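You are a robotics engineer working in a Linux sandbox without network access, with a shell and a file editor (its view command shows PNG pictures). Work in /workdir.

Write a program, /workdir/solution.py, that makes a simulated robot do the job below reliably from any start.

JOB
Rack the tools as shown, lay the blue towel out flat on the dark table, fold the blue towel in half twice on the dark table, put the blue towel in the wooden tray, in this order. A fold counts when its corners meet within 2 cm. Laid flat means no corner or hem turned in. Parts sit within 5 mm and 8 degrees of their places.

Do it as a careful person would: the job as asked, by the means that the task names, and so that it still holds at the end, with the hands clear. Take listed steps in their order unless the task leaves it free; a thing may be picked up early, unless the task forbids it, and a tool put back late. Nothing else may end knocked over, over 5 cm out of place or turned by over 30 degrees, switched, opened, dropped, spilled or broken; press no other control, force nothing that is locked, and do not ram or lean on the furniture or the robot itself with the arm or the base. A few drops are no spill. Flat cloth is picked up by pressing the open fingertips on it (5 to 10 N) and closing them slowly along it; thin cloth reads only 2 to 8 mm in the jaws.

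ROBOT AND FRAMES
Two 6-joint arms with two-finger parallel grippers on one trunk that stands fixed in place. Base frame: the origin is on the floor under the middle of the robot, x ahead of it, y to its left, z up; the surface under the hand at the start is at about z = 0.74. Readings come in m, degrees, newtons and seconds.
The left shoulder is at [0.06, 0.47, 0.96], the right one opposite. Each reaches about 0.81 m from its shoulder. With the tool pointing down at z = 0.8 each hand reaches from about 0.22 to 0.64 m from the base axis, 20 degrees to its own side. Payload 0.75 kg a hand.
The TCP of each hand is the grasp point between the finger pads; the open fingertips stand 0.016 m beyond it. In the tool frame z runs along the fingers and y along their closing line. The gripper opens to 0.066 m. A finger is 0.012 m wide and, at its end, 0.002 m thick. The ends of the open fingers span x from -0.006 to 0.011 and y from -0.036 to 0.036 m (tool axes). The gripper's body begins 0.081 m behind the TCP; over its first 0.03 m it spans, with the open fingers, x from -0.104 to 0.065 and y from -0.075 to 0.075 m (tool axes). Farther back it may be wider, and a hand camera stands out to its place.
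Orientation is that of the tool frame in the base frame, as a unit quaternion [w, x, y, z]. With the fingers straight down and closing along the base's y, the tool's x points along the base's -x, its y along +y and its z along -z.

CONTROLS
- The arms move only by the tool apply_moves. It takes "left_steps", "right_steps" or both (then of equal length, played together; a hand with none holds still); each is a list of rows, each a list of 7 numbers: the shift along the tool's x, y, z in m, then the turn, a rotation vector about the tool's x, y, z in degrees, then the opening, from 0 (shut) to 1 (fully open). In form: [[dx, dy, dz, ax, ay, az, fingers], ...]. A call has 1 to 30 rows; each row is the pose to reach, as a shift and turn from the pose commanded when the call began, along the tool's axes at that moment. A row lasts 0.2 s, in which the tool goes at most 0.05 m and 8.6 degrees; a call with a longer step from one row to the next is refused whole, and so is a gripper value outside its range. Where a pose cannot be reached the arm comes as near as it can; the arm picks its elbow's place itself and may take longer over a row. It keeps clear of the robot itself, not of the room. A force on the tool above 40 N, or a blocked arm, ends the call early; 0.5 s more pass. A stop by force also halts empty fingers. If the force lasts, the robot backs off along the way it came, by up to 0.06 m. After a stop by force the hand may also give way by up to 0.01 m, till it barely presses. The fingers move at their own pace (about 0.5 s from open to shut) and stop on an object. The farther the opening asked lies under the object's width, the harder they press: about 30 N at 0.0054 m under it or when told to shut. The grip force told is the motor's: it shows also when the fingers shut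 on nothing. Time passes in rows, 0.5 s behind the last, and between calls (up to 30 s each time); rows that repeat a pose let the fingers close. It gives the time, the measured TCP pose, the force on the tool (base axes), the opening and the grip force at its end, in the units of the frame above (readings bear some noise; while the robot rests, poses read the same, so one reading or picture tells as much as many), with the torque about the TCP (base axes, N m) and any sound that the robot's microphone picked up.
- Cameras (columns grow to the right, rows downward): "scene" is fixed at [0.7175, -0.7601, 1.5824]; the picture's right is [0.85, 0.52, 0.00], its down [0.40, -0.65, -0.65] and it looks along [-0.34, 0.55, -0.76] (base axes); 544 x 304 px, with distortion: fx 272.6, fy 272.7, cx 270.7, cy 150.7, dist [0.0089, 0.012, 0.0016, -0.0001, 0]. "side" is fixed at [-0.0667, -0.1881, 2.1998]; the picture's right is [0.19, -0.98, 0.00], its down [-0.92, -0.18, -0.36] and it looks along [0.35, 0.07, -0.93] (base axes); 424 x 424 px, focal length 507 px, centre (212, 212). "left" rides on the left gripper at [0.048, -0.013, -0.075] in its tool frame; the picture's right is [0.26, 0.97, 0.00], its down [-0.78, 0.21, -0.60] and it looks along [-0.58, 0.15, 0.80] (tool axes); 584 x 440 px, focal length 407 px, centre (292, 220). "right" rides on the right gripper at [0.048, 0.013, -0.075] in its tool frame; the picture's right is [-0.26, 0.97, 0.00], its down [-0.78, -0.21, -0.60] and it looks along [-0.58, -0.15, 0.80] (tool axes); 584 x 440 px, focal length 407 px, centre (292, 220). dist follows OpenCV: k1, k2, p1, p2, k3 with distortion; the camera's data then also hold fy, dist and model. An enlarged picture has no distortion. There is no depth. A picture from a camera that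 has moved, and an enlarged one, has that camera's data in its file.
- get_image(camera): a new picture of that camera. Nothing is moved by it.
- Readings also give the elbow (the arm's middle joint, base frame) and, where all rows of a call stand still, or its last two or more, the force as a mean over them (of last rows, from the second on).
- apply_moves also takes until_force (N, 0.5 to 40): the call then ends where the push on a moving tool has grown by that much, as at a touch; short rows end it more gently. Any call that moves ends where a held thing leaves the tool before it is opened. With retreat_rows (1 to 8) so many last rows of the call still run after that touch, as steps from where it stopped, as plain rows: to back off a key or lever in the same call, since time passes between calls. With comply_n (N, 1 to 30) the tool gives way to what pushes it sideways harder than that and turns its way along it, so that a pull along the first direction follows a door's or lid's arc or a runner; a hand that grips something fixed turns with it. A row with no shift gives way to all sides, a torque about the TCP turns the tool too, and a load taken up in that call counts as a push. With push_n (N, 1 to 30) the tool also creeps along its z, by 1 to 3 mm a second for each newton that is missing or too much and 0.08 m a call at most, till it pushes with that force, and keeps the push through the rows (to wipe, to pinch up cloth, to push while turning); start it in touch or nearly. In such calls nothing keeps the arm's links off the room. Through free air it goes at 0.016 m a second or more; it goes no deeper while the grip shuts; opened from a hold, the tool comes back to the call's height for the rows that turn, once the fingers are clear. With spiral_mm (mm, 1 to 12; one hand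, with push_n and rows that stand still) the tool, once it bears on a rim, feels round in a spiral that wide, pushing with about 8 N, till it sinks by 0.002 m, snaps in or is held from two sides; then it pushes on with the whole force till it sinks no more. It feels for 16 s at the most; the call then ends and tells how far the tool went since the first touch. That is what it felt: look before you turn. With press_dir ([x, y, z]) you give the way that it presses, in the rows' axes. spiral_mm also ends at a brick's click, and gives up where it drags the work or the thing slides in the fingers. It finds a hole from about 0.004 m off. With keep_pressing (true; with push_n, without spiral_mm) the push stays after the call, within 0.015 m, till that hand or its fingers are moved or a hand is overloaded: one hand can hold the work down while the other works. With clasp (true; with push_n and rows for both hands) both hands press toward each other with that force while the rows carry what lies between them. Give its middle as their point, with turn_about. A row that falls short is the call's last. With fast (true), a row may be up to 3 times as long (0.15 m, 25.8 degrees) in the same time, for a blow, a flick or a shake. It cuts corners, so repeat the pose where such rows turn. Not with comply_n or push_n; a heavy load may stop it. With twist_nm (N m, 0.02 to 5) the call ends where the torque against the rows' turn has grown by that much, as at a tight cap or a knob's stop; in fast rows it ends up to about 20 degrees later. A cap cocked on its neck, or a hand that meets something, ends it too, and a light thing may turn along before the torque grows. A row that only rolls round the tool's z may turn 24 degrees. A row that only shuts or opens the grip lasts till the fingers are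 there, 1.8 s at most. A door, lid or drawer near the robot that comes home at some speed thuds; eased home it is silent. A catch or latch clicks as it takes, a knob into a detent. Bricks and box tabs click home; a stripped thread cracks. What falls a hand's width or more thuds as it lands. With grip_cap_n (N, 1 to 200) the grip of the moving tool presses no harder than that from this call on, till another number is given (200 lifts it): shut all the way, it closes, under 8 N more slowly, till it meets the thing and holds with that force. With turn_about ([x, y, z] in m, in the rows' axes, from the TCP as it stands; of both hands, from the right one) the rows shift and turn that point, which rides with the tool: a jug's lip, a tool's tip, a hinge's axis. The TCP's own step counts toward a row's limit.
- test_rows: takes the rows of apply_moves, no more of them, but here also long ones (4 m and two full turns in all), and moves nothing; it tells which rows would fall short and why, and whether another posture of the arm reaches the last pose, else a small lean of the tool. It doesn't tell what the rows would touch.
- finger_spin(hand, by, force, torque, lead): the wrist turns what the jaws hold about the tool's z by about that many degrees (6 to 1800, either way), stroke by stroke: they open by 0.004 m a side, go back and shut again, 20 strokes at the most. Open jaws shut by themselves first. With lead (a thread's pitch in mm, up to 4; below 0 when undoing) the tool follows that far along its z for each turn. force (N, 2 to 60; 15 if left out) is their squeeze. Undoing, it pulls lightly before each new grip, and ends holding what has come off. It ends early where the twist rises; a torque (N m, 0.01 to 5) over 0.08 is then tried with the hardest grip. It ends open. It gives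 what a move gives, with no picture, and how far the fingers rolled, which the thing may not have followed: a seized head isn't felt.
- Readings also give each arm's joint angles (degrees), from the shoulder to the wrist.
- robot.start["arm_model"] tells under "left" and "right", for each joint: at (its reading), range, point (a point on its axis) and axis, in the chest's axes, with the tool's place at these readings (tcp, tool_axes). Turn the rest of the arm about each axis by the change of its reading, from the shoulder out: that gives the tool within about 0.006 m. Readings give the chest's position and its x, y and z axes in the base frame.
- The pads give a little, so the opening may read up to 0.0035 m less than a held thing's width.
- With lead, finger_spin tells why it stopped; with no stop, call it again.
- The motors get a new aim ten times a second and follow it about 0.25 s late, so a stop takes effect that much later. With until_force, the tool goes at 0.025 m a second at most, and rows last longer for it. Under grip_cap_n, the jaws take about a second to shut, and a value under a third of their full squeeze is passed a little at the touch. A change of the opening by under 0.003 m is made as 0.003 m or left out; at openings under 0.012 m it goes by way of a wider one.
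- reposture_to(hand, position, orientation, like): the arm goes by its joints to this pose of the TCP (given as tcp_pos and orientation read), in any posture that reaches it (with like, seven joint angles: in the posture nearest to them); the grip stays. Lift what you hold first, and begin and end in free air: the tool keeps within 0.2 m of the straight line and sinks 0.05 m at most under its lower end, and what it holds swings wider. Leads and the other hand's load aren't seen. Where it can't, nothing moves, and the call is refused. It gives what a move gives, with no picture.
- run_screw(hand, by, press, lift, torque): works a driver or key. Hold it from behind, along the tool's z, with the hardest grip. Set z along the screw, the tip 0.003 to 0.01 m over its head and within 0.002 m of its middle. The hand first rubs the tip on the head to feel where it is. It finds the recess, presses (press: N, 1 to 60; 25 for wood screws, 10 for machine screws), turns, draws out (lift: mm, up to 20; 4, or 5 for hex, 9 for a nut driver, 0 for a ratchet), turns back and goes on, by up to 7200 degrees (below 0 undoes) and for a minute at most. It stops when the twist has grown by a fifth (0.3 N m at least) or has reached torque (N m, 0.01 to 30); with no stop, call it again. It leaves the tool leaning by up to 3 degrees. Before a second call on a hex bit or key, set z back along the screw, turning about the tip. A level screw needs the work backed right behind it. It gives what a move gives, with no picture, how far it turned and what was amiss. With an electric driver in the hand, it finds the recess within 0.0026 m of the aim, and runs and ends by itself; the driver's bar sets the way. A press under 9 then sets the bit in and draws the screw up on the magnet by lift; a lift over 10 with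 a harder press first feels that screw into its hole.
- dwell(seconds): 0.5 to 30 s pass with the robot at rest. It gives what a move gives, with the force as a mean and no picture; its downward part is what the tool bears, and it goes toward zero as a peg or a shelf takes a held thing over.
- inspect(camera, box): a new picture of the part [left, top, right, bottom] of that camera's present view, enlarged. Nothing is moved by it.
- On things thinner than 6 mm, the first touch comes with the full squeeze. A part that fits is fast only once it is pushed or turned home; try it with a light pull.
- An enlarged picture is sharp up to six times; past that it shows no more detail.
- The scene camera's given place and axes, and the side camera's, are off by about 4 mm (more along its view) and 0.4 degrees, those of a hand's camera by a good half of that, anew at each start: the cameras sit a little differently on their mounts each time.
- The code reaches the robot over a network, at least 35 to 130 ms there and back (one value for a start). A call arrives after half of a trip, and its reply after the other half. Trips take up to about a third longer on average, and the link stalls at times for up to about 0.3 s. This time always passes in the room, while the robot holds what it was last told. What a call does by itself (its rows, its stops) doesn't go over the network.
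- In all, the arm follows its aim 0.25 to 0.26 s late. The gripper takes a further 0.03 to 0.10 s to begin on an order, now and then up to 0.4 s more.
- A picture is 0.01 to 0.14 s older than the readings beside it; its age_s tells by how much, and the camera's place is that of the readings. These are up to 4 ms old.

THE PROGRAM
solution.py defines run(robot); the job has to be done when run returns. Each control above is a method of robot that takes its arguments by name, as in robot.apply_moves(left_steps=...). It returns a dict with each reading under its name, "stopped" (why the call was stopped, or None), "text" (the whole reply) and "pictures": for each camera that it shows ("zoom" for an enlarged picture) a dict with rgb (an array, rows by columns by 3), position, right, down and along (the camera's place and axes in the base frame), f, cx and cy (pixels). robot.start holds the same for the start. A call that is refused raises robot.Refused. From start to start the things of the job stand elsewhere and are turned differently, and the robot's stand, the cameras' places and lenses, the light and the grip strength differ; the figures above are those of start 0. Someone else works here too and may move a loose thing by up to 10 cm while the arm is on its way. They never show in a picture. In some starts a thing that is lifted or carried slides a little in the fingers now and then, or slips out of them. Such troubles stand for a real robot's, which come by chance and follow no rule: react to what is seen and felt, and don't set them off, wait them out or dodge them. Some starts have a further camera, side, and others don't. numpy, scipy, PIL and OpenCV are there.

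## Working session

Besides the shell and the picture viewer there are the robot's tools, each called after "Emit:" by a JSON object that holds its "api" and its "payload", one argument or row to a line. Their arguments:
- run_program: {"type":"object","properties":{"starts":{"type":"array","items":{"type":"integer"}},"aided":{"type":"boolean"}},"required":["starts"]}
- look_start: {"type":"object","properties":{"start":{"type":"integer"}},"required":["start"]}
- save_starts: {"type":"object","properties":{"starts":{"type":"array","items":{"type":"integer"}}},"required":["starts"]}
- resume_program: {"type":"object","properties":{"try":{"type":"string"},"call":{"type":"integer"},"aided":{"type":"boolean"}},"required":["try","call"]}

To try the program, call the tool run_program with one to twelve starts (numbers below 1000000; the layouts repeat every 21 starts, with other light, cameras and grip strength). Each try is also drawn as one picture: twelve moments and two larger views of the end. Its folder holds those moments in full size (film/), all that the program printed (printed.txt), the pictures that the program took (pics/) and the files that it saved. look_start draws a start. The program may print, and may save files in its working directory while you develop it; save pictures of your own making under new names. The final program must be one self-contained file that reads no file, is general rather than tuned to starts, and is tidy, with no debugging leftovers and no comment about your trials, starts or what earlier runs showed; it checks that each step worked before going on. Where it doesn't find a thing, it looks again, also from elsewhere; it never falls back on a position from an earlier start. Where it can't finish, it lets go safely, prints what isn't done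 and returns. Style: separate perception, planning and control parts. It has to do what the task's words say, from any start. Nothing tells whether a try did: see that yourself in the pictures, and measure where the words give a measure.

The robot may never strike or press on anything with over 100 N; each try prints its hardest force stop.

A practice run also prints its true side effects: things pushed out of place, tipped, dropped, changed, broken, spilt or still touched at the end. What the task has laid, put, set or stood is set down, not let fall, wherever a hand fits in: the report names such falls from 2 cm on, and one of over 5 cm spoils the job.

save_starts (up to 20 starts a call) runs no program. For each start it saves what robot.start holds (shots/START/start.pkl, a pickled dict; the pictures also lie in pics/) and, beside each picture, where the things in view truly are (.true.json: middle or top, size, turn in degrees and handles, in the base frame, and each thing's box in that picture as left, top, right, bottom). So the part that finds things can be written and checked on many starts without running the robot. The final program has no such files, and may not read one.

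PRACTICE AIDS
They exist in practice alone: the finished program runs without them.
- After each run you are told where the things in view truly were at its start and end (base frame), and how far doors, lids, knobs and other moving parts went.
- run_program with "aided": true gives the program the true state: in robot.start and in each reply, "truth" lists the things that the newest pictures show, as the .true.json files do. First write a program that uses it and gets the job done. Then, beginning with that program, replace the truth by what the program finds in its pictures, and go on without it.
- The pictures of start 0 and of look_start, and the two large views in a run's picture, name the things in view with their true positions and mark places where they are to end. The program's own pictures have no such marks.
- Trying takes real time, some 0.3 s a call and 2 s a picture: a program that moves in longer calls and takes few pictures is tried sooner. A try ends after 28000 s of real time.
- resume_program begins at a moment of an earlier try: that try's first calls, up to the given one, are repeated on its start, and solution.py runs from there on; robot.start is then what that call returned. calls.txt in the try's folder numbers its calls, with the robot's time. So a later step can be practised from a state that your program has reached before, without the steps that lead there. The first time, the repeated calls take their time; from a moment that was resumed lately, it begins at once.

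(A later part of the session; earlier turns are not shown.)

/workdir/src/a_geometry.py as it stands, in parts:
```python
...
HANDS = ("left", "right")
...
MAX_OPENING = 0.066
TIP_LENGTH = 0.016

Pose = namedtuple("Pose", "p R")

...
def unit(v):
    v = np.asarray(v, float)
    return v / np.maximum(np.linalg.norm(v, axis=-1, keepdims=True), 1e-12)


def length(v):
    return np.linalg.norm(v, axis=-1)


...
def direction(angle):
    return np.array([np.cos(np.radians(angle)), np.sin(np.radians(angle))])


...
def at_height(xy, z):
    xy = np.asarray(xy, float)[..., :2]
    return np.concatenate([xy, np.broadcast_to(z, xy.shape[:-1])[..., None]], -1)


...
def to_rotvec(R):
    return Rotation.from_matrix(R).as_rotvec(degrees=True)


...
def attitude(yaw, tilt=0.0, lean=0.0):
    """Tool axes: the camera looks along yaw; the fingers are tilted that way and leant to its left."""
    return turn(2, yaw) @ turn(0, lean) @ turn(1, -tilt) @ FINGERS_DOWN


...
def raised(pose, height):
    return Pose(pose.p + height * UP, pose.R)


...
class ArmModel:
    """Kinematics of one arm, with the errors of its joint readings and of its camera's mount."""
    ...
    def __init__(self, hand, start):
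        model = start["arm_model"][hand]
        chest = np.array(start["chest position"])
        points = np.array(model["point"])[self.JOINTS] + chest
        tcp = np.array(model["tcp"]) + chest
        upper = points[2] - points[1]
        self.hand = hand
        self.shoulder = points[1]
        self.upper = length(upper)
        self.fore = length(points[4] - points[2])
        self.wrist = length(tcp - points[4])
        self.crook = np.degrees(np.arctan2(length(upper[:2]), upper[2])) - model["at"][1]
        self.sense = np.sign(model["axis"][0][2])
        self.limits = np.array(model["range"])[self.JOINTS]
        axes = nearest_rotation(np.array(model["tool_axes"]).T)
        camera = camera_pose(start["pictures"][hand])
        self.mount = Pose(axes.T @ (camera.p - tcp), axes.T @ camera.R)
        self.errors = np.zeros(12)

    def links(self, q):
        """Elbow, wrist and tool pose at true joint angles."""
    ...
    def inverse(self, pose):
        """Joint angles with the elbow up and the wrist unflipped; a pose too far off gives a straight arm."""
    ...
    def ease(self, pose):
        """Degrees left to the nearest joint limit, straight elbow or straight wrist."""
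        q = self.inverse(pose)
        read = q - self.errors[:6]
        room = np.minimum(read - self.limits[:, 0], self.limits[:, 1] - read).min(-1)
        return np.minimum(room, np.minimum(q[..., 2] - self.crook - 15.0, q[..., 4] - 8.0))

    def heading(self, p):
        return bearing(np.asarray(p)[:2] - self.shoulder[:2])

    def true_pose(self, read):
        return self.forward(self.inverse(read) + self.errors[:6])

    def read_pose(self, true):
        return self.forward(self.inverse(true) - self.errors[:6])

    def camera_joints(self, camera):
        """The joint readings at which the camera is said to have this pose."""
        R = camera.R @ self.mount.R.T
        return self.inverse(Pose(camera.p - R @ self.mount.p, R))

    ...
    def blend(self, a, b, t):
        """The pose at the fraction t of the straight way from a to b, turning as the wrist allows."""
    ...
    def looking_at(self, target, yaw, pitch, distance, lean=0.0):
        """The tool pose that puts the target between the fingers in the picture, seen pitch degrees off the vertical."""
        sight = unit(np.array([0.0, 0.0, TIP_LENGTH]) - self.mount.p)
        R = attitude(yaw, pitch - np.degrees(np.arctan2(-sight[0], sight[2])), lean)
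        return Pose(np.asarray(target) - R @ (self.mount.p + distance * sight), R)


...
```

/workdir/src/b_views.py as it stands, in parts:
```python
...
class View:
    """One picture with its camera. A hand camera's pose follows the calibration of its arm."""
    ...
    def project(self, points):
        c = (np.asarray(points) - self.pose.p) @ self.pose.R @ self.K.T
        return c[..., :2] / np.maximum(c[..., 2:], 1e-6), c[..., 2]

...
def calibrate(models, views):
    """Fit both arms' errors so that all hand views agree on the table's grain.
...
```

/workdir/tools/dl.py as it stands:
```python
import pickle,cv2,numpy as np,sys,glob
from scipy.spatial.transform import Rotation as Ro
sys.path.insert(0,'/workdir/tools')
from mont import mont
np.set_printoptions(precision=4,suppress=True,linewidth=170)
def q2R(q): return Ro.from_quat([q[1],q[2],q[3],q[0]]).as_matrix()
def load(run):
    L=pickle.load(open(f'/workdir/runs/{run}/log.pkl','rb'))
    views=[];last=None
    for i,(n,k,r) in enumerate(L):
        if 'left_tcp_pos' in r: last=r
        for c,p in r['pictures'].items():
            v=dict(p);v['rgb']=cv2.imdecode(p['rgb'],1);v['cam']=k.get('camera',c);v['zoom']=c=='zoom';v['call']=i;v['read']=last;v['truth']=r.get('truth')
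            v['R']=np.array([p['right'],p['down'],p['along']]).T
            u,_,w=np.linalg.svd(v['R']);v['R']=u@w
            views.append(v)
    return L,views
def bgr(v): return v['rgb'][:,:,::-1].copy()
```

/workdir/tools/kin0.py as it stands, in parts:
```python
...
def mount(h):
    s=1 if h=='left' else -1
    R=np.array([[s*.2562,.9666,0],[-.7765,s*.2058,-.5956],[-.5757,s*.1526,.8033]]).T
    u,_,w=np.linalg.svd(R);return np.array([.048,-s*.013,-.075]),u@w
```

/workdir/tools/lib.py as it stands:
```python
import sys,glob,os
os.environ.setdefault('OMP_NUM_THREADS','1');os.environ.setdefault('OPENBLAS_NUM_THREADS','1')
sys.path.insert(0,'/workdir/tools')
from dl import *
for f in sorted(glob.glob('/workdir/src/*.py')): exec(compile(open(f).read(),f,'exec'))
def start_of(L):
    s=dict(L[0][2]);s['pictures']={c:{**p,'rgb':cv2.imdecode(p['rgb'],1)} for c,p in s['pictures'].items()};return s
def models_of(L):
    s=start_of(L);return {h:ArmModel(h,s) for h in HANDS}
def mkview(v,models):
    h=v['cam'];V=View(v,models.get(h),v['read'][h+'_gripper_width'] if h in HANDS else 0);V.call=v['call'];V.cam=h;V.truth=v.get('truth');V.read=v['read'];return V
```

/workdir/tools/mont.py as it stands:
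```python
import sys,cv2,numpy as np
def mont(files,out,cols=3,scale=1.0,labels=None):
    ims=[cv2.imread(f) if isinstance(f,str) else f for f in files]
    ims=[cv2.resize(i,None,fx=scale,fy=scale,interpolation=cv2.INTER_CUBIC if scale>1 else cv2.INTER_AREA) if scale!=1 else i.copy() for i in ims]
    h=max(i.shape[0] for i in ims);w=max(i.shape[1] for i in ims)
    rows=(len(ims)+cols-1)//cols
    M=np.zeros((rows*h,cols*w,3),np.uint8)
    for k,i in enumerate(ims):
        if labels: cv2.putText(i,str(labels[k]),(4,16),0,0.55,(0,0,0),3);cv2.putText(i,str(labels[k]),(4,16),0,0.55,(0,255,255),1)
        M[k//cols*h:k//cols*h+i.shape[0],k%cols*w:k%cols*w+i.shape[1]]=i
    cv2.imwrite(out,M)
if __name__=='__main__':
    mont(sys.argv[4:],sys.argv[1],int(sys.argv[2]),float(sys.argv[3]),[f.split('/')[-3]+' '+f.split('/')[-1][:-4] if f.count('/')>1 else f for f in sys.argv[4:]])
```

```bash
cd /workdir; python3 - <<'E'
import re
s=open('src/a_geometry.py').read()
s=s.replace('''        self.crook = np.degrees(np.arctan2(length(upper[:2]), upper[2])) - model["at"][1]
        self.sense = np.sign(model["axis"][0][2])
''','''        self.sense = np.sign(model["axis"][0][2])
        outward = upper[:2] @ direction(self.sense * model["at"][0])
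        self.crook = np.degrees(np.arctan2(outward, upper[2])) - model["at"][1]
''')
s=s.replace('''        self.mount = Pose(axes.T @ (camera.p - tcp), axes.T @ camera.R)
''','''        self.mount = Pose(CAMERA_PLACE[hand], axes.T @ camera.R)
        self.camera_bias = camera.p - tcp - axes @ self.mount.p
''')
s=s.replace("Pose(camera.p - R @ self.mount.p, R))","Pose(camera.p - self.camera_bias - R @ self.mount.p, R))")
s=s.replace("TIP_LENGTH = 0.016\n","TIP_LENGTH = 0.016\nCAMERA_PLACE = {\"left\": np.array([0.0477, -0.0125, -0.075]), \"right\": np.array([0.0477, 0.0125, -0.075])}\n")
open('src/a_geometry.py','w').write(s)
E
python3 - <<'E'
import sys;sys.path.insert(0,'tools')
from lib import *
ims=[]
for run in ['004_start0','004_start1','004_start4','004_start13']:
    L,V=load(run);M=models_of(L);W=[mkview(v,M) for v in V[4:28]];print(calibrate(M,W))
    pickle.dump({h:M[h].errors for h in HANDS},open(f'runs/{run}/cal.pkl','wb'))
    for h in HANDS:
        w=[x for x in W if x.cam==h];im=np.median([x.rgb for x in w],0).astype(np.uint8)[:,:,::-1];w=w[0]
        print(run,h,M[h].errors[:6].round(2),(M[h].errors[6:9]*1e3).round(1),M[h].errors[9:].round(2), (M[h].camera_bias*1e3).round(1))
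        for sy in(-1,1):
            P=np.array([[x,sy*.033,.016] for x in(-.006,.006)]);px=w.project(w.tool.p+P@w.tool.R.T)[0]
            c=np.array([160 if (sy<0) and h=='left' else 425 if h=='left' else 160 if sy<0 else 424,115 if (sy<0)==(h=='left') else 175])
            cr=cv2.resize(im[c[1]-36:c[1]+36,c[0]-30:c[0]+30],None,fx=4,fy=4,interpolation=cv2.INTER_CUBIC)
            for q in px: cv2.circle(cr,tuple(((q-c+[30.5,36.5])*4).astype(int)),3,(0,255,0),-1)
            ims.append(cr)
mont(ims,'view/a.png',8,.7)
E
```

```text
{'left': 1251, 'right': 1263}
004_start0 left [-2.28 -0.05 -0.52  6.29  1.19  0.06] [0.4 0.3 1. ] [ 0.13  0.   -0.01] [ 0.7 -1.1 -0.2]
004_start0 right [ 1.46  0.15 -0.2  -3.9  -0.95  0.12] [ 2.5  0.5 -0.5] [ 0.11 -0.18  0.  ] [-1.3  0.6  0.5]
{'left': 1616, 'right': 856}
004_start1 left [ 0.2   0.09 -0.05  0.04 -1.1  -3.75] [-0.1 -1.3  0. ] [-0.15  0.09  0.03] [ 0.8  0.  -0.1]
004_start1 right [ 0.12  0.    0.19 -0.76 -0.68  0.16] [-0.9 -1.5  0.1] [0.04 0.16 0.02] [-0.7 -0.8  0.3]
{'left': 1443, 'right': 1242}
004_start4 left [-1.64 -0.06  0.09  4.42 -1.32 -1.33] [ 0.1 -1.5  0.3] [ 0.13 -0.3   0.02] [-0.4  0.6 -0.1]
004_start4 right [ 0.59  0.28 -0.4  -1.6  -0.93 -1.87] [ 1.9  0.3 -1.4] [ 0.18 -0.01 -0.01] [ 1.  -0.7  0.4]
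{'left': 1343, 'right': 510}
004_start13 left [ 0.02  0.01 -0.01  1.66  0.41 -2.75] [ 2.  -0.1 -0.7] [ 0.15 -0.06  0.  ] [-0.8  0.7 -0.6]
004_start13 right [-2.37 -0.65  0.5   4.68  2.94 -2.15] [-0.6 -1.5  5.8] [-0.01  0.12  0.01] [ 1.4 -0.2  0.2]
```

View /workdir/view/a.png

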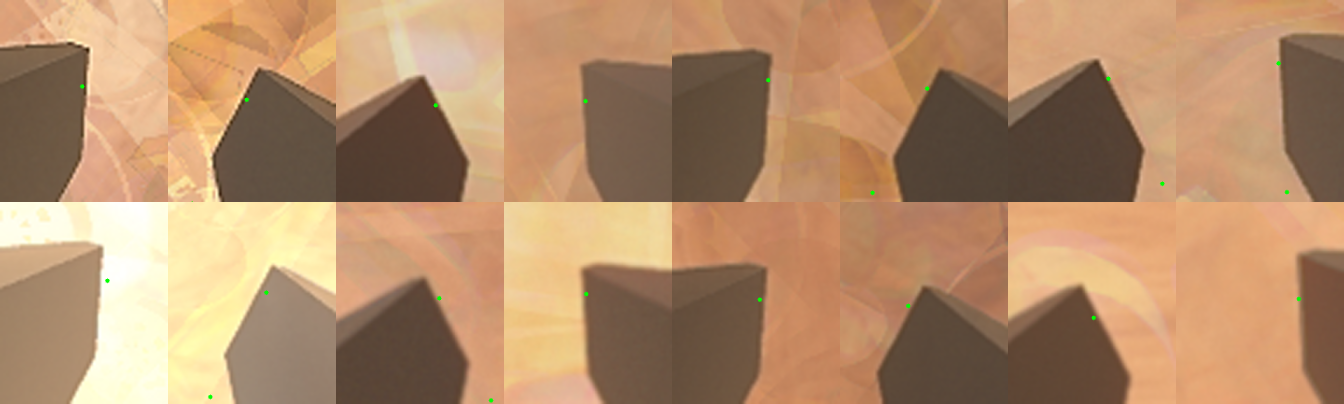

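```bash
cd /workdir; cat > src/m_control.py <<'E'
# ======================================================================================
# Control: moving the arms
# ======================================================================================

class Arm:
    """What is known of one arm: its model, the pose last commanded and the latest readings."""

    def __init__(self, hand, start):
        self.hand = hand
        self.model = ArmModel(hand, start)
        self.take_readings(start)
        self.command = self.read
        self.command_known = True
        self.grip = self.width

    def take_readings(self, reply):
        w, x, y, z = reply[self.hand + "_orientation"]
        self.read = Pose(np.array(reply[self.hand + "_tcp_pos"]), Rotation.from_quat([x, y, z, w]).as_matrix())
        self.force = np.array(reply.get(self.hand + "_mean force", reply[self.hand + "_force"]))
        self.width = reply[self.hand + "_gripper_width"]

    @property
    def pose(self):
        """Where the tool truly is."""
        return self.model.true_pose(self.read)

    @property
    def aim(self):
        """Where the tool would truly be without the sag and friction of the joints."""
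        return self.model.true_pose(self.command)

    def allowing_for_lag(self, target):
        """The aim that brings the tool to the target if it keeps its present lag."""
        pose, aim = self.pose, self.aim
        return Pose(target.p + aim.p - pose.p, aim.R @ pose.R.T @ target.R)

    def rows(self, poses, grips):
        p, R = self.command
        shifts, turns = (poses.p - p) @ R, to_rotvec(R.T @ poses.R)
        return np.column_stack([shifts, turns, np.clip(grips / MAX_OPENING, 0.0, 1.0)]).tolist()


def eased(count):
    """Fractions of a way for so many rows, with a gentle start and end."""
    speed = np.minimum(np.minimum(np.arange(count) + 1, count - np.arange(count)), 2.5)
    return np.cumsum(speed) / speed.sum()


class Body:
    """Both arms and the cameras. All poses are true poses; the readings' errors are dealt with here."""

    ROW_TIME = 0.2

    def __init__(self, robot):
        self.robot = robot
        self.arms = {hand: Arm(hand, robot.start) for hand in HANDS}
        self.models = {hand: arm.model for hand, arm in self.arms.items()}
        self.fixed_cameras = [name for name in robot.start["pictures"] if name not in HANDS]
        self.reply = robot.start

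    def _call(self, name, **arguments):
        self.reply = getattr(self.robot, name)(**arguments)
        for arm in self.arms.values():
            arm.take_readings(self.reply)

    def look(self, camera):
        picture = self.robot.get_image(camera=camera)["pictures"][camera]
        if camera in HANDS:
            return View(picture, self.models[camera], self.arms[camera].width)
        return View(picture)

    def wait(self, seconds):
        self._call("dwell", seconds=seconds)

    def play(self, paths, grips=None, **options):
        """Run rows of aims, the same number for each hand. Returns whether all of them were run."""
        count = len(next(iter(paths.values())).p)
        reads = {hand: self.models[hand].read_pose(path) for hand, path in paths.items()}
        grips = {hand: np.broadcast_to((grips or {}).get(hand, self.arms[hand].grip), count) for hand in paths}
        for part in np.array_split(np.arange(count), -(-count // 30)):
            pieces = {hand: Pose(read.p[part], read.R[part]) for hand, read in reads.items()}
            steps = {hand + "_steps": self.arms[hand].rows(piece, grips[hand][part]) for hand, piece in pieces.items()}
            self._call("apply_moves", **steps, **options)
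            cut_short = bool(self.reply["stopped"]) or any("out of reach" in key for key in self.reply)
            for hand, piece in pieces.items():
                arm = self.arms[hand]
                arm.grip = float(grips[hand][part[-1]])
                arm.command = Pose(piece.p[-1], piece.R[-1])
                if cut_short or "push_n" in options:
                    arm.command, arm.command_known = arm.read, False
            if cut_short:
                return False
        return True

    def follow(self, ways, speed=0.2, hold=0, grips=None, **options):
        """Lead each hand through its list of aims (equally long lists), at this speed at the most."""
        ways = {hand: [self.arms[hand].aim] + list(way) for hand, way in ways.items()}
        legs = len(next(iter(ways.values()))) - 1
        fine = np.linspace(0.0, 1.0, 9)
        costs = np.zeros(legs)
        for hand, way in ways.items():
            for i in range(legs):
                leg = self.models[hand].blend(way[i], way[i + 1], fine)
                turns = length(to_rotvec(np.swapaxes(leg.R[:-1], 1, 2) @ leg.R[1:]))
                costs[i] = max(costs[i], length(leg.p[-1] - leg.p[0]) / (speed * self.ROW_TIME), 8 * turns.max() / 7.8, 1e-3)
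        count = int(np.ceil(costs.sum()))
        while np.diff(eased(count), prepend=0.0).max() * costs.sum() > 1.0:
            count += 1
        stations = np.interp(np.append(eased(count), [1.0] * hold) * costs.sum(), np.append(0.0, np.cumsum(costs)), np.arange(legs + 1))
        leg_of = np.minimum(stations.astype(int), legs - 1)
        paths = {}
        for hand, way in ways.items():
            poses = [self.models[hand].blend(way[i], way[i + 1], s - i) for i, s in zip(leg_of, stations)]
            paths[hand] = Pose(np.array([q.p for q in poses]), np.array([q.R for q in poses]))
        return self.play(paths, grips, **options)

    def move(self, aims, speed=0.2, hold=0, grips=None, **options):
        return self.follow({hand: [aim] for hand, aim in aims.items()}, speed, hold, grips, **options)

    def settle(self, targets, speed=0.08, **options):
        """Move so that the tools, not just their aims, come to the targets."""
        return self.move({hand: self.arms[hand].allowing_for_lag(t) for hand, t in targets.items()}, speed, 1, **options)

    def set_grips(self, grips, rows=1, **options):
        """Open or shut the fingers evenly over so many rows, the arms at rest."""
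        t = np.arange(1, rows + 1) / rows
        aims = {hand: self.arms[hand].aim for hand in grips}
        paths = {hand: Pose(np.tile(aim.p, (rows, 1)), np.tile(aim.R, (rows, 1, 1))) for hand, aim in aims.items()}
        ramps = {hand: self.arms[hand].grip + t * (grip - self.arms[hand].grip) for hand, grip in grips.items()}
        return self.play(paths, ramps, **options)

    def regain_command(self, hand):
        """In free air, give the arm an absolute pose again after a call that ended at an unknown one."""
        arm = self.arms[hand]
        if not arm.command_known:
            pose = Pose(arm.read.p + 0.008 * UP, arm.read.R)
            x, y, z, w = Rotation.from_matrix(pose.R).as_quat()
            like = [float(a) for a in self.reply[hand + "_joint angles"]]
            try:
                self._call("reposture_to", hand=hand, position=pose.p.tolist(), orientation=[w, x, y, z], like=like)
            except self.robot.Refused:
                return
            arm.command, arm.command_known = pose, True


E
cat > src/p_survey.py <<'E'
# ======================================================================================
# Control: first look round
# ======================================================================================

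# Views for the calibration and the first search: spot on the table (y toward the hand's own
# side), yaw (toward that side), pitch, distance and lean.
SURVEY = (((0.46, 0.06), -55.0, 32.0, 0.42, 0.0),
          ((0.47, 0.16), -100.0, 18.0, 0.38, 10.0),
          ((0.42, 0.36), -120.0, 12.0, 0.38, -10.0),
          ((0.58, 0.26), -25.0, 28.0, 0.40, 12.0),
          ((0.38, 0.22), -20.0, 2.0, 0.34, -12.0),
          ((0.45, 0.44), 35.0, 15.0, 0.38, 0.0),
          ((0.55, 0.46), 0.0, 26.0, 0.40, -12.0))


def survey(body):
    """Look over the table with both hands and calibrate the arms on those views."""
    views = []
    for (x, y), yaw, pitch, distance, lean in SURVEY:
        body.move({hand: body.models[hand].looking_at((x, side * y, TABLE_Z), side * yaw, pitch, distance, side * lean)
                   for hand, side in zip(HANDS, (1.0, -1.0))}, hold=2, grips=dict.fromkeys(HANDS, MAX_OPENING))
        views += [body.look(hand) for hand in HANDS]
    matches = calibrate(body.models, views)
    return views, matches


E
cat > exp/dev.py <<'E'
import pickle, time, os, sys, traceback
np.set_printoptions(precision=4,suppress=True,linewidth=200)
class Spy:
    def __init__(s,robot):
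        s.r=robot;s.start=robot.start;s.Refused=robot.Refused;s.truth={};s.body=None
        s.f=open('log.stream','wb');s.n=0;s.t=robot.start.get('t',0);s.rec('start',{},robot.start,0)
    def rec(s,name,k,r,w):
        d=dict(r);d['pictures']={c:{a:(cv2.imencode('.png',v)[1] if a=='rgb' else v) for a,v in p.items()} for c,p in r.get('pictures',{}).items()};d['wall']=w
        if s.body: d['errors']={h:m.errors.copy() for h,m in s.body.models.items()}
        for t in r.get('truth') or []: s.truth[t['name']+('T' if 'top' in t else '')]=t
        s.t=r.get('t',s.t)
        pickle.dump((name,k,d),s.f);s.f.flush()
    def __getattr__(s,name):
        def f(**k):
            t=time.time();r=getattr(s.r,name)(**k);s.n+=1;s.rec(name,k,r,time.time()-t)
            ex={a:b for a,b in r.items() if not a.startswith(('left_','right_','chest','truth','text','pictures','taken')) and 'joints allow' not in a and a!='t' and b}
            if ex: note('   !',ex)
            return r
        return f
_F=None;SPY=None
def note(*a):
    global _F
    if _F is None: _F=open('o.txt','w')
    print(f'[{SPY.n} {SPY.t:.0f}s]' if SPY else '',*a,file=_F,flush=True)
def show(b,h,tag=''):
    a=b.arms[h];note(tag,h,'pos',(a.pose.p*1e3).round(1),'lag',((a.pose.p-a.aim.p)*1e3).round(1),'F',a.force.round(1),'w',a.width,b.reply[h+'_finger_force'])
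def run(robot):
    global SPY
    SPY=Spy(robot);t=time.time();c=time.process_time()
    try: main(SPY)
    except BaseException: note(traceback.format_exc());print(traceback.format_exc()[-400:])
    print('wall %.0f cpu %.0f'%(time.time()-t,time.process_time()-c))
def boot(robot):
    b=Body(robot);robot.body=b;cv2.setNumThreads(1)
    f='/workdir/cal/%s.pkl'%hashlib_key(robot)
    if robot.start['t']>0:
        for h,e in pickle.load(open(f,'rb')).items(): b.models[h].errors=e
        for h in HANDS:
            b.arms[h].command_known=False
            if b.arms[h].width<.015: b.arms[h].grip=0
        return b,None
    if os.path.exists(f) and not globals().get('SURVEY_ALWAYS'):
        for h,e in pickle.load(open(f,'rb')).items(): b.models[h].errors=e
        return b,None
    views,m=survey(b);note('matches',m,*[b.models[h].errors.round(3) for h in HANDS])
    pickle.dump({h:b.models[h].errors for h in HANDS},open(f,'wb'))
    return b,views
def hashlib_key(robot): return os.path.basename(os.getcwd()).split('start')[1].split('_')[0]
E
mkdir -p cal; cat > tools/build.sh <<'E'
#!/bin/bash
cd /workdir; (echo 'import os;os.environ["OMP_NUM_THREADS"]=os.environ["OPENBLAS_NUM_THREADS"]="1"'; cat src/*.py exp/dev.py "$@") > solution.py; python3 -m py_compile solution.py
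E
chmod +x tools/build.sh
python3 - <<'E'
s=open('tools/dl.py').read()
s=s.replace("    L=pickle.load(open(f'/workdir/runs/{run}/log.pkl','rb'))\n","""    import os
    if os.path.exists(f'/workdir/runs/{run}/log.pkl'): L=pickle.load(open(f'/workdir/runs/{run}/log.pkl','rb'))
    else:
        L=[];f=open(f'/workdir/runs/{run}/log.stream','rb')
        try:
            while True: L.append(pickle.load(f))
        except (EOFError,pickle.UnpicklingError): pass
""")
open('tools/dl.py','w').write(s)
E
cat > exp/cl1.py <<'E'
def corners(robot): return np.array(robot.truth['blue towel']['own_corners'])
def pinch(b,h,xy,R,opening=.04,force=7):
    a=b.arms[h];tip=at_height(xy,TABLE_Z+.002);t=Pose(tip-R@[.004,0,TIP_LENGTH],R)
    b.move({h:raised(t,.07)},grips={h:opening});b.settle({h:raised(t,.03)});b.settle({h:raised(t,.008)});show(b,h,'above')
    b.set_grips({h:opening},6,push_n=force,press_dir=(R.T@-UP).tolist());show(b,h,'pressed')
    b.set_grips({h:0},8);show(b,h,'shut')
def main(robot):
    b,_=boot(robot);h='right'
    C=corners(robot);c=np.array(robot.truth['blue towel']['centre']);note(C)
    k=np.argmin(C[:,0]);xy=C[k,:2]+.015*unit(c[:2]-C[k,:2])
    b.move({'left':Pose(np.array([.4,.2,1.05]),attitude(-70,40)),h:b.models[h].looking_at(c,0,25,.32)},hold=2);b.look(h)
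    pinch(b,h,xy,attitude(b.models[h].heading(xy),12));b.look(h)
    b.move({h:raised(b.arms[h].aim,.05)},.1);show(b,h,'lift');b.look(h);note(corners(robot))
    b.move({h:raised(b.arms[h].aim,.15)},.1);show(b,h,'lift');b.look('scene');note(corners(robot))
    b.move({h:Pose(np.array([.5,-.3,1.22]),attitude(20,30))},.1);b.regain_command(h);show(b,h,'lift');b.look('scene');note(corners(robot))
    b.move({h:Pose(np.array([.47,-.12,1.22]),attitude(40,30)),'left':Pose(np.array([.40,.25,1.05]),attitude(-75,50))},.1);show(b,h,'lift');b.look('left');b.look('scene');b.look(h);note(robot.truth['blue towel'])
    b.wait(2);b.look('left');note(corners(robot))
    b.move({h:Pose(np.array([.47,-.12,1.22]),attitude(130,0,-30))},.1,hold=3);b.look('left');note(corners(robot))
    b.move({h:Pose(np.array([.47,-.12,1.22]),attitude(40,30))},.1)
    b.follow({h:[Pose(np.array([.47,.0,1.18]),attitude(40,20)),Pose(np.array([.55,-.15,.88]),attitude(40,20)),Pose(np.array([.6,-.35,.78]),attitude(20,20))],'left':[Pose(np.array([.40,.3,1.05]),attitude(-75,20))]*3},.1);b.look('scene');note(corners(robot))
    b.set_grips({h:.04},2);b.move({h:b.models[h].looking_at(np.array([.55,-.2,.74]),20,25,.42)},hold=2,grips={h:.066});b.look(h);b.look('scene');note(robot.truth['blue towel'])
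E
tools/build.sh exp/cl1.py; python3 - <<'E'
import sys;sys.path.insert(0,'tools')
from lib import *
L,V=load('004_start0');M=models_of(L)
for (x,y),yaw,pitch,d,lean in SURVEY:
    t=M['left'].looking_at((x,y,.74),yaw,pitch,d,lean);print(t.p,M['left'].inverse(t).round(),M['left'].ease(t).round(),M['left'].links(M['left'].inverse(t))[1])
E
```

```text
[0.3325 0.1754 1.0224] [47.  6. 91.  1. 80. -8.] 46.0 [0.3238 0.1878 1.2216]
[0.4045 0.2549 1.0068] [ 38.   7.  93. -14.  77. -58.] 49.0 [0.365  0.2279 1.2007]
[0.4606 0.3975 1.0254] [  19.   13.   82.  -17.   92. -102.] 34.0 [0.4625 0.3341 1.2148]
[0.4156 0.2347 1.0024] [ 39.  15.  82. -12.  86.  15.] 40.0 [0.397  0.1976 1.1978]
[0.387  0.2428 0.9895] [ 28.  25.  74.  15. 106.   6.] 20.0 [0.481  0.2484 1.1656]
[0.4138 0.3739 1.0207] [10.  7. 89.  9. 92. 45.] 34.0 [0.4497 0.399  1.2156]
[0.4214 0.4833 1.0218] [ -8.   3.  95.  12.  86. -10.] 40.0 [0.4272 0.5248 1.2171]
```

```bash
cd /workdir && ls && wc -l src/*.py exp/*.py && cat src/a_geometry.py
```

```text
__pycache__
cal
exp
pics
runs
shots
solution.py
src
start0
tools
view
  216 src/a_geometry.py
  209 src/b_views.py
  145 src/m_control.py
   26 src/p_survey.py
   48 exp/base.py
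   17 exp/calib.py
   21 exp/cl1.py
   34 exp/ctl.py
   48 exp/dev.py
  764 total
"""Rack the bar tools as the leaflet shows, then spread, fold and put away the blue towel.

Parts: geometry and kinematics, perception, planning, control, and the job itself.
Lengths are in metres, angles in degrees unless a name says otherwise, places in the base frame.
"""
from collections import namedtuple

import cv2
import numpy as np
from scipy import ndimage
from scipy.spatial.transform import Rotation

# ======================================================================================
# Geometry and kinematics
# ======================================================================================

HANDS = ("left", "right")
TABLE_Z = 0.74
UP = np.array([0.0, 0.0, 1.0])
FINGERS_DOWN = np.diag([-1.0, 1.0, -1.0])
MAX_OPENING = 0.066
TIP_LENGTH = 0.016
CAMERA_PLACE = {"left": np.array([0.0477, -0.0125, -0.075]), "right": np.array([0.0477, 0.0125, -0.075])}

Pose = namedtuple("Pose", "p R")


class Trouble(Exception):
    """A step did not work, and no way is left to put it right."""


def unit(v):
    v = np.asarray(v, float)
    return v / np.maximum(np.linalg.norm(v, axis=-1, keepdims=True), 1e-12)


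def length(v):
    return np.linalg.norm(v, axis=-1)


def wrap(angle):
    return (angle + 180.0) % 360.0 - 180.0


def bearing(v):
    return np.degrees(np.arctan2(v[1], v[0]))


def direction(angle):
    return np.array([np.cos(np.radians(angle)), np.sin(np.radians(angle))])


def across(v):
    """The plane vector turned a quarter turn to the left."""
    return np.stack([-v[..., 1], v[..., 0]], -1)


def at_height(xy, z):
    xy = np.asarray(xy, float)[..., :2]
    return np.concatenate([xy, np.broadcast_to(z, xy.shape[:-1])[..., None]], -1)


def turn(axis, angle):
    """Rotation matrices about the axis 0, 1 or 2."""
    c, s = np.cos(np.radians(angle)), np.sin(np.radians(angle))
    R = np.zeros(np.shape(angle) + (3, 3))
    i, j = (axis + 1) % 3, (axis + 2) % 3
    R[..., axis, axis] = 1.0
    R[..., i, i], R[..., j, j], R[..., j, i], R[..., i, j] = c, c, s, -s
    return R


def from_rotvec(v):
    return Rotation.from_rotvec(v, degrees=True).as_matrix()


def to_rotvec(R):
    return Rotation.from_matrix(R).as_rotvec(degrees=True)


def nearest_rotation(M):
    u, _, vt = np.linalg.svd(M)
    return u @ vt


def attitude(yaw, tilt=0.0, lean=0.0):
    """Tool axes: the camera looks along yaw; the fingers are tilted that way and leant to its left."""
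    return turn(2, yaw) @ turn(0, lean) @ turn(1, -tilt) @ FINGERS_DOWN


def swing_and_twist(R):
    """Split tool axes into the swing of the fingers off the vertical and the yaw about it."""
    axis = np.cross(-UP, R[:, 2])
    swing = unit(axis) * np.degrees(np.arctan2(length(axis), -R[2, 2]))
    return swing, bearing(-(from_rotvec(swing).T @ R)[:, 0])


def raised(pose, height):
    return Pose(pose.p + height * UP, pose.R)


def gauss_newton(residuals, x, steps, rounds, scale=None, robust_rows=None):
    """Minimise squared residuals; the first robust_rows of them count by a Cauchy loss of that scale."""
    x = np.array(x, float)
    for _ in range(rounds):
        r = residuals(x)
        J = np.stack([(residuals(x + d) - r) / d.sum() for d in np.diag(steps)], 1)
        w = np.ones(len(r))
        if scale is not None:
            w[:robust_rows] = 1.0 / (1.0 + (r[:robust_rows] / scale) ** 2)
        x -= np.linalg.lstsq(J * np.sqrt(w)[:, None], r * np.sqrt(w), rcond=None)[0]
    return x


class ArmModel:
    """Kinematics of one arm, with the errors of its joint readings and of its camera's mount."""

    JOINTS = [0, 1, 3, 4, 5, 6]

    def __init__(self, hand, start):
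        model = start["arm_model"][hand]
        chest = np.array(start["chest position"])
        points = np.array(model["point"])[self.JOINTS] + chest
        tcp = np.array(model["tcp"]) + chest
        upper = points[2] - points[1]
        self.hand = hand
        self.shoulder = points[1]
        self.upper = length(upper)
        self.fore = length(points[4] - points[2])
        self.wrist = length(tcp - points[4])
        self.sense = np.sign(model["axis"][0][2])
        outward = upper[:2] @ direction(self.sense * model["at"][0])
        self.crook = np.degrees(np.arctan2(outward, upper[2])) - model["at"][1]
        self.limits = np.array(model["range"])[self.JOINTS]
        axes = nearest_rotation(np.array(model["tool_axes"]).T)
        camera = camera_pose(start["pictures"][hand])
        self.mount = Pose(CAMERA_PLACE[hand], axes.T @ camera.R)
        self.camera_bias = camera.p - tcp - axes @ self.mount.p
        self.errors = np.zeros(12)

    def links(self, q):
        """Elbow, wrist and tool pose at true joint angles."""
        q = np.asarray(q, float)
        heading = turn(2, self.sense * q[..., 0])
        elbow = self.shoulder + self.upper * (heading @ turn(1, q[..., 1] + self.crook))[..., 2]
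        fore = heading @ turn(1, q[..., 1] + q[..., 2] - 90.0)
        wrist = elbow + self.fore * fore[..., 0]
        R = fore @ turn(0, self.sense * q[..., 3]) @ turn(1, q[..., 4]) @ turn(0, self.sense * q[..., 5]) @ turn(1, 90.0)
        return elbow, wrist, Pose(wrist + self.wrist * R[..., 2], R)

    def forward(self, q):
        return self.links(q)[2]

    def inverse(self, pose):
        """Joint angles with the elbow up and the wrist unflipped; a pose too far off gives a straight arm."""
        w = pose.p - self.wrist * pose.R[..., 2] - self.shoulder
        heading = np.degrees(np.arctan2(w[..., 1], w[..., 0]))
        d = length(w)
        a, b = self.upper, self.fore
        at_shoulder = np.degrees(np.arccos(np.clip((a * a + d * d - b * b) / (2 * a * d), -1, 1)))
        at_elbow = np.degrees(np.arccos(np.clip((d * d - a * a - b * b) / (2 * a * b), -1, 1)))
        q2 = np.degrees(np.arctan2(length(w[..., :2]), w[..., 2])) - at_shoulder - self.crook
        q3 = at_elbow + self.crook
        M = np.swapaxes(turn(2, heading) @ turn(1, q2 + q3 - 90.0), -1, -2) @ pose.R @ turn(1, -90.0)
        q4 = np.degrees(np.arctan2(M[..., 1, 0], -M[..., 2, 0]))
        q5 = np.degrees(np.arccos(np.clip(M[..., 0, 0], -1, 1)))
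        q6 = np.degrees(np.arctan2(M[..., 0, 1], M[..., 0, 2]))
        return np.stack([self.sense * heading, q2, q3, self.sense * q4, q5, self.sense * q6], -1)

    def ease(self, pose):
        """Degrees left to the nearest joint limit, straight elbow or straight wrist."""
        q = self.inverse(pose)
        read = q - self.errors[:6]
        room = np.minimum(read - self.limits[:, 0], self.limits[:, 1] - read).min(-1)
        return np.minimum(room, np.minimum(q[..., 2] - self.crook - 15.0, q[..., 4] - 8.0))

    def heading(self, p):
        return bearing(np.asarray(p)[:2] - self.shoulder[:2])

    def true_pose(self, read):
        return self.forward(self.inverse(read) + self.errors[:6])

    def read_pose(self, true):
        return self.forward(self.inverse(true) - self.errors[:6])

    def camera_joints(self, camera):
        """The joint readings at which the camera is said to have this pose."""
        R = camera.R @ self.mount.R.T
        return self.inverse(Pose(camera.p - self.camera_bias - R @ self.mount.p, R))

    def true_camera(self, joints, errors=None):
        e = self.errors if errors is None else errors
        tool = self.forward(joints + e[:6])
        return Pose(tool.p + tool.R @ (self.mount.p + e[6:9]), tool.R @ from_rotvec(e[9:]) @ self.mount.R)

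    def blend(self, a, b, t):
        """The pose at the fraction t of the straight way from a to b, turning as the wrist allows."""
        (swing_a, yaw_a), (swing_b, yaw_b) = swing_and_twist(a.R), swing_and_twist(b.R)
        yaw_a, yaw_b = (self.heading(q.p - self.wrist * q.R[:, 2]) + wrap(yaw - self.heading(q.p - self.wrist * q.R[:, 2]))
                        for q, yaw in ((a, yaw_a), (b, yaw_b)))
        t = np.asarray(t, float)
        R = from_rotvec(swing_a + t[..., None] * (swing_b - swing_a)) @ turn(2, yaw_a + t * (yaw_b - yaw_a)) @ FINGERS_DOWN
        return Pose(a.p + t[..., None] * (b.p - a.p), R)

    def looking_at(self, target, yaw, pitch, distance, lean=0.0):
        """The tool pose that puts the target between the fingers in the picture, seen pitch degrees off the vertical."""
        sight = unit(np.array([0.0, 0.0, TIP_LENGTH]) - self.mount.p)
        R = attitude(yaw, pitch - np.degrees(np.arctan2(-sight[0], sight[2])), lean)
        return Pose(np.asarray(target) - R @ (self.mount.p + distance * sight), R)


def camera_pose(picture):
    axes = np.array([picture["right"], picture["down"], picture["along"]], float).T
    return Pose(np.array(picture["position"], float), nearest_rotation(axes))
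```

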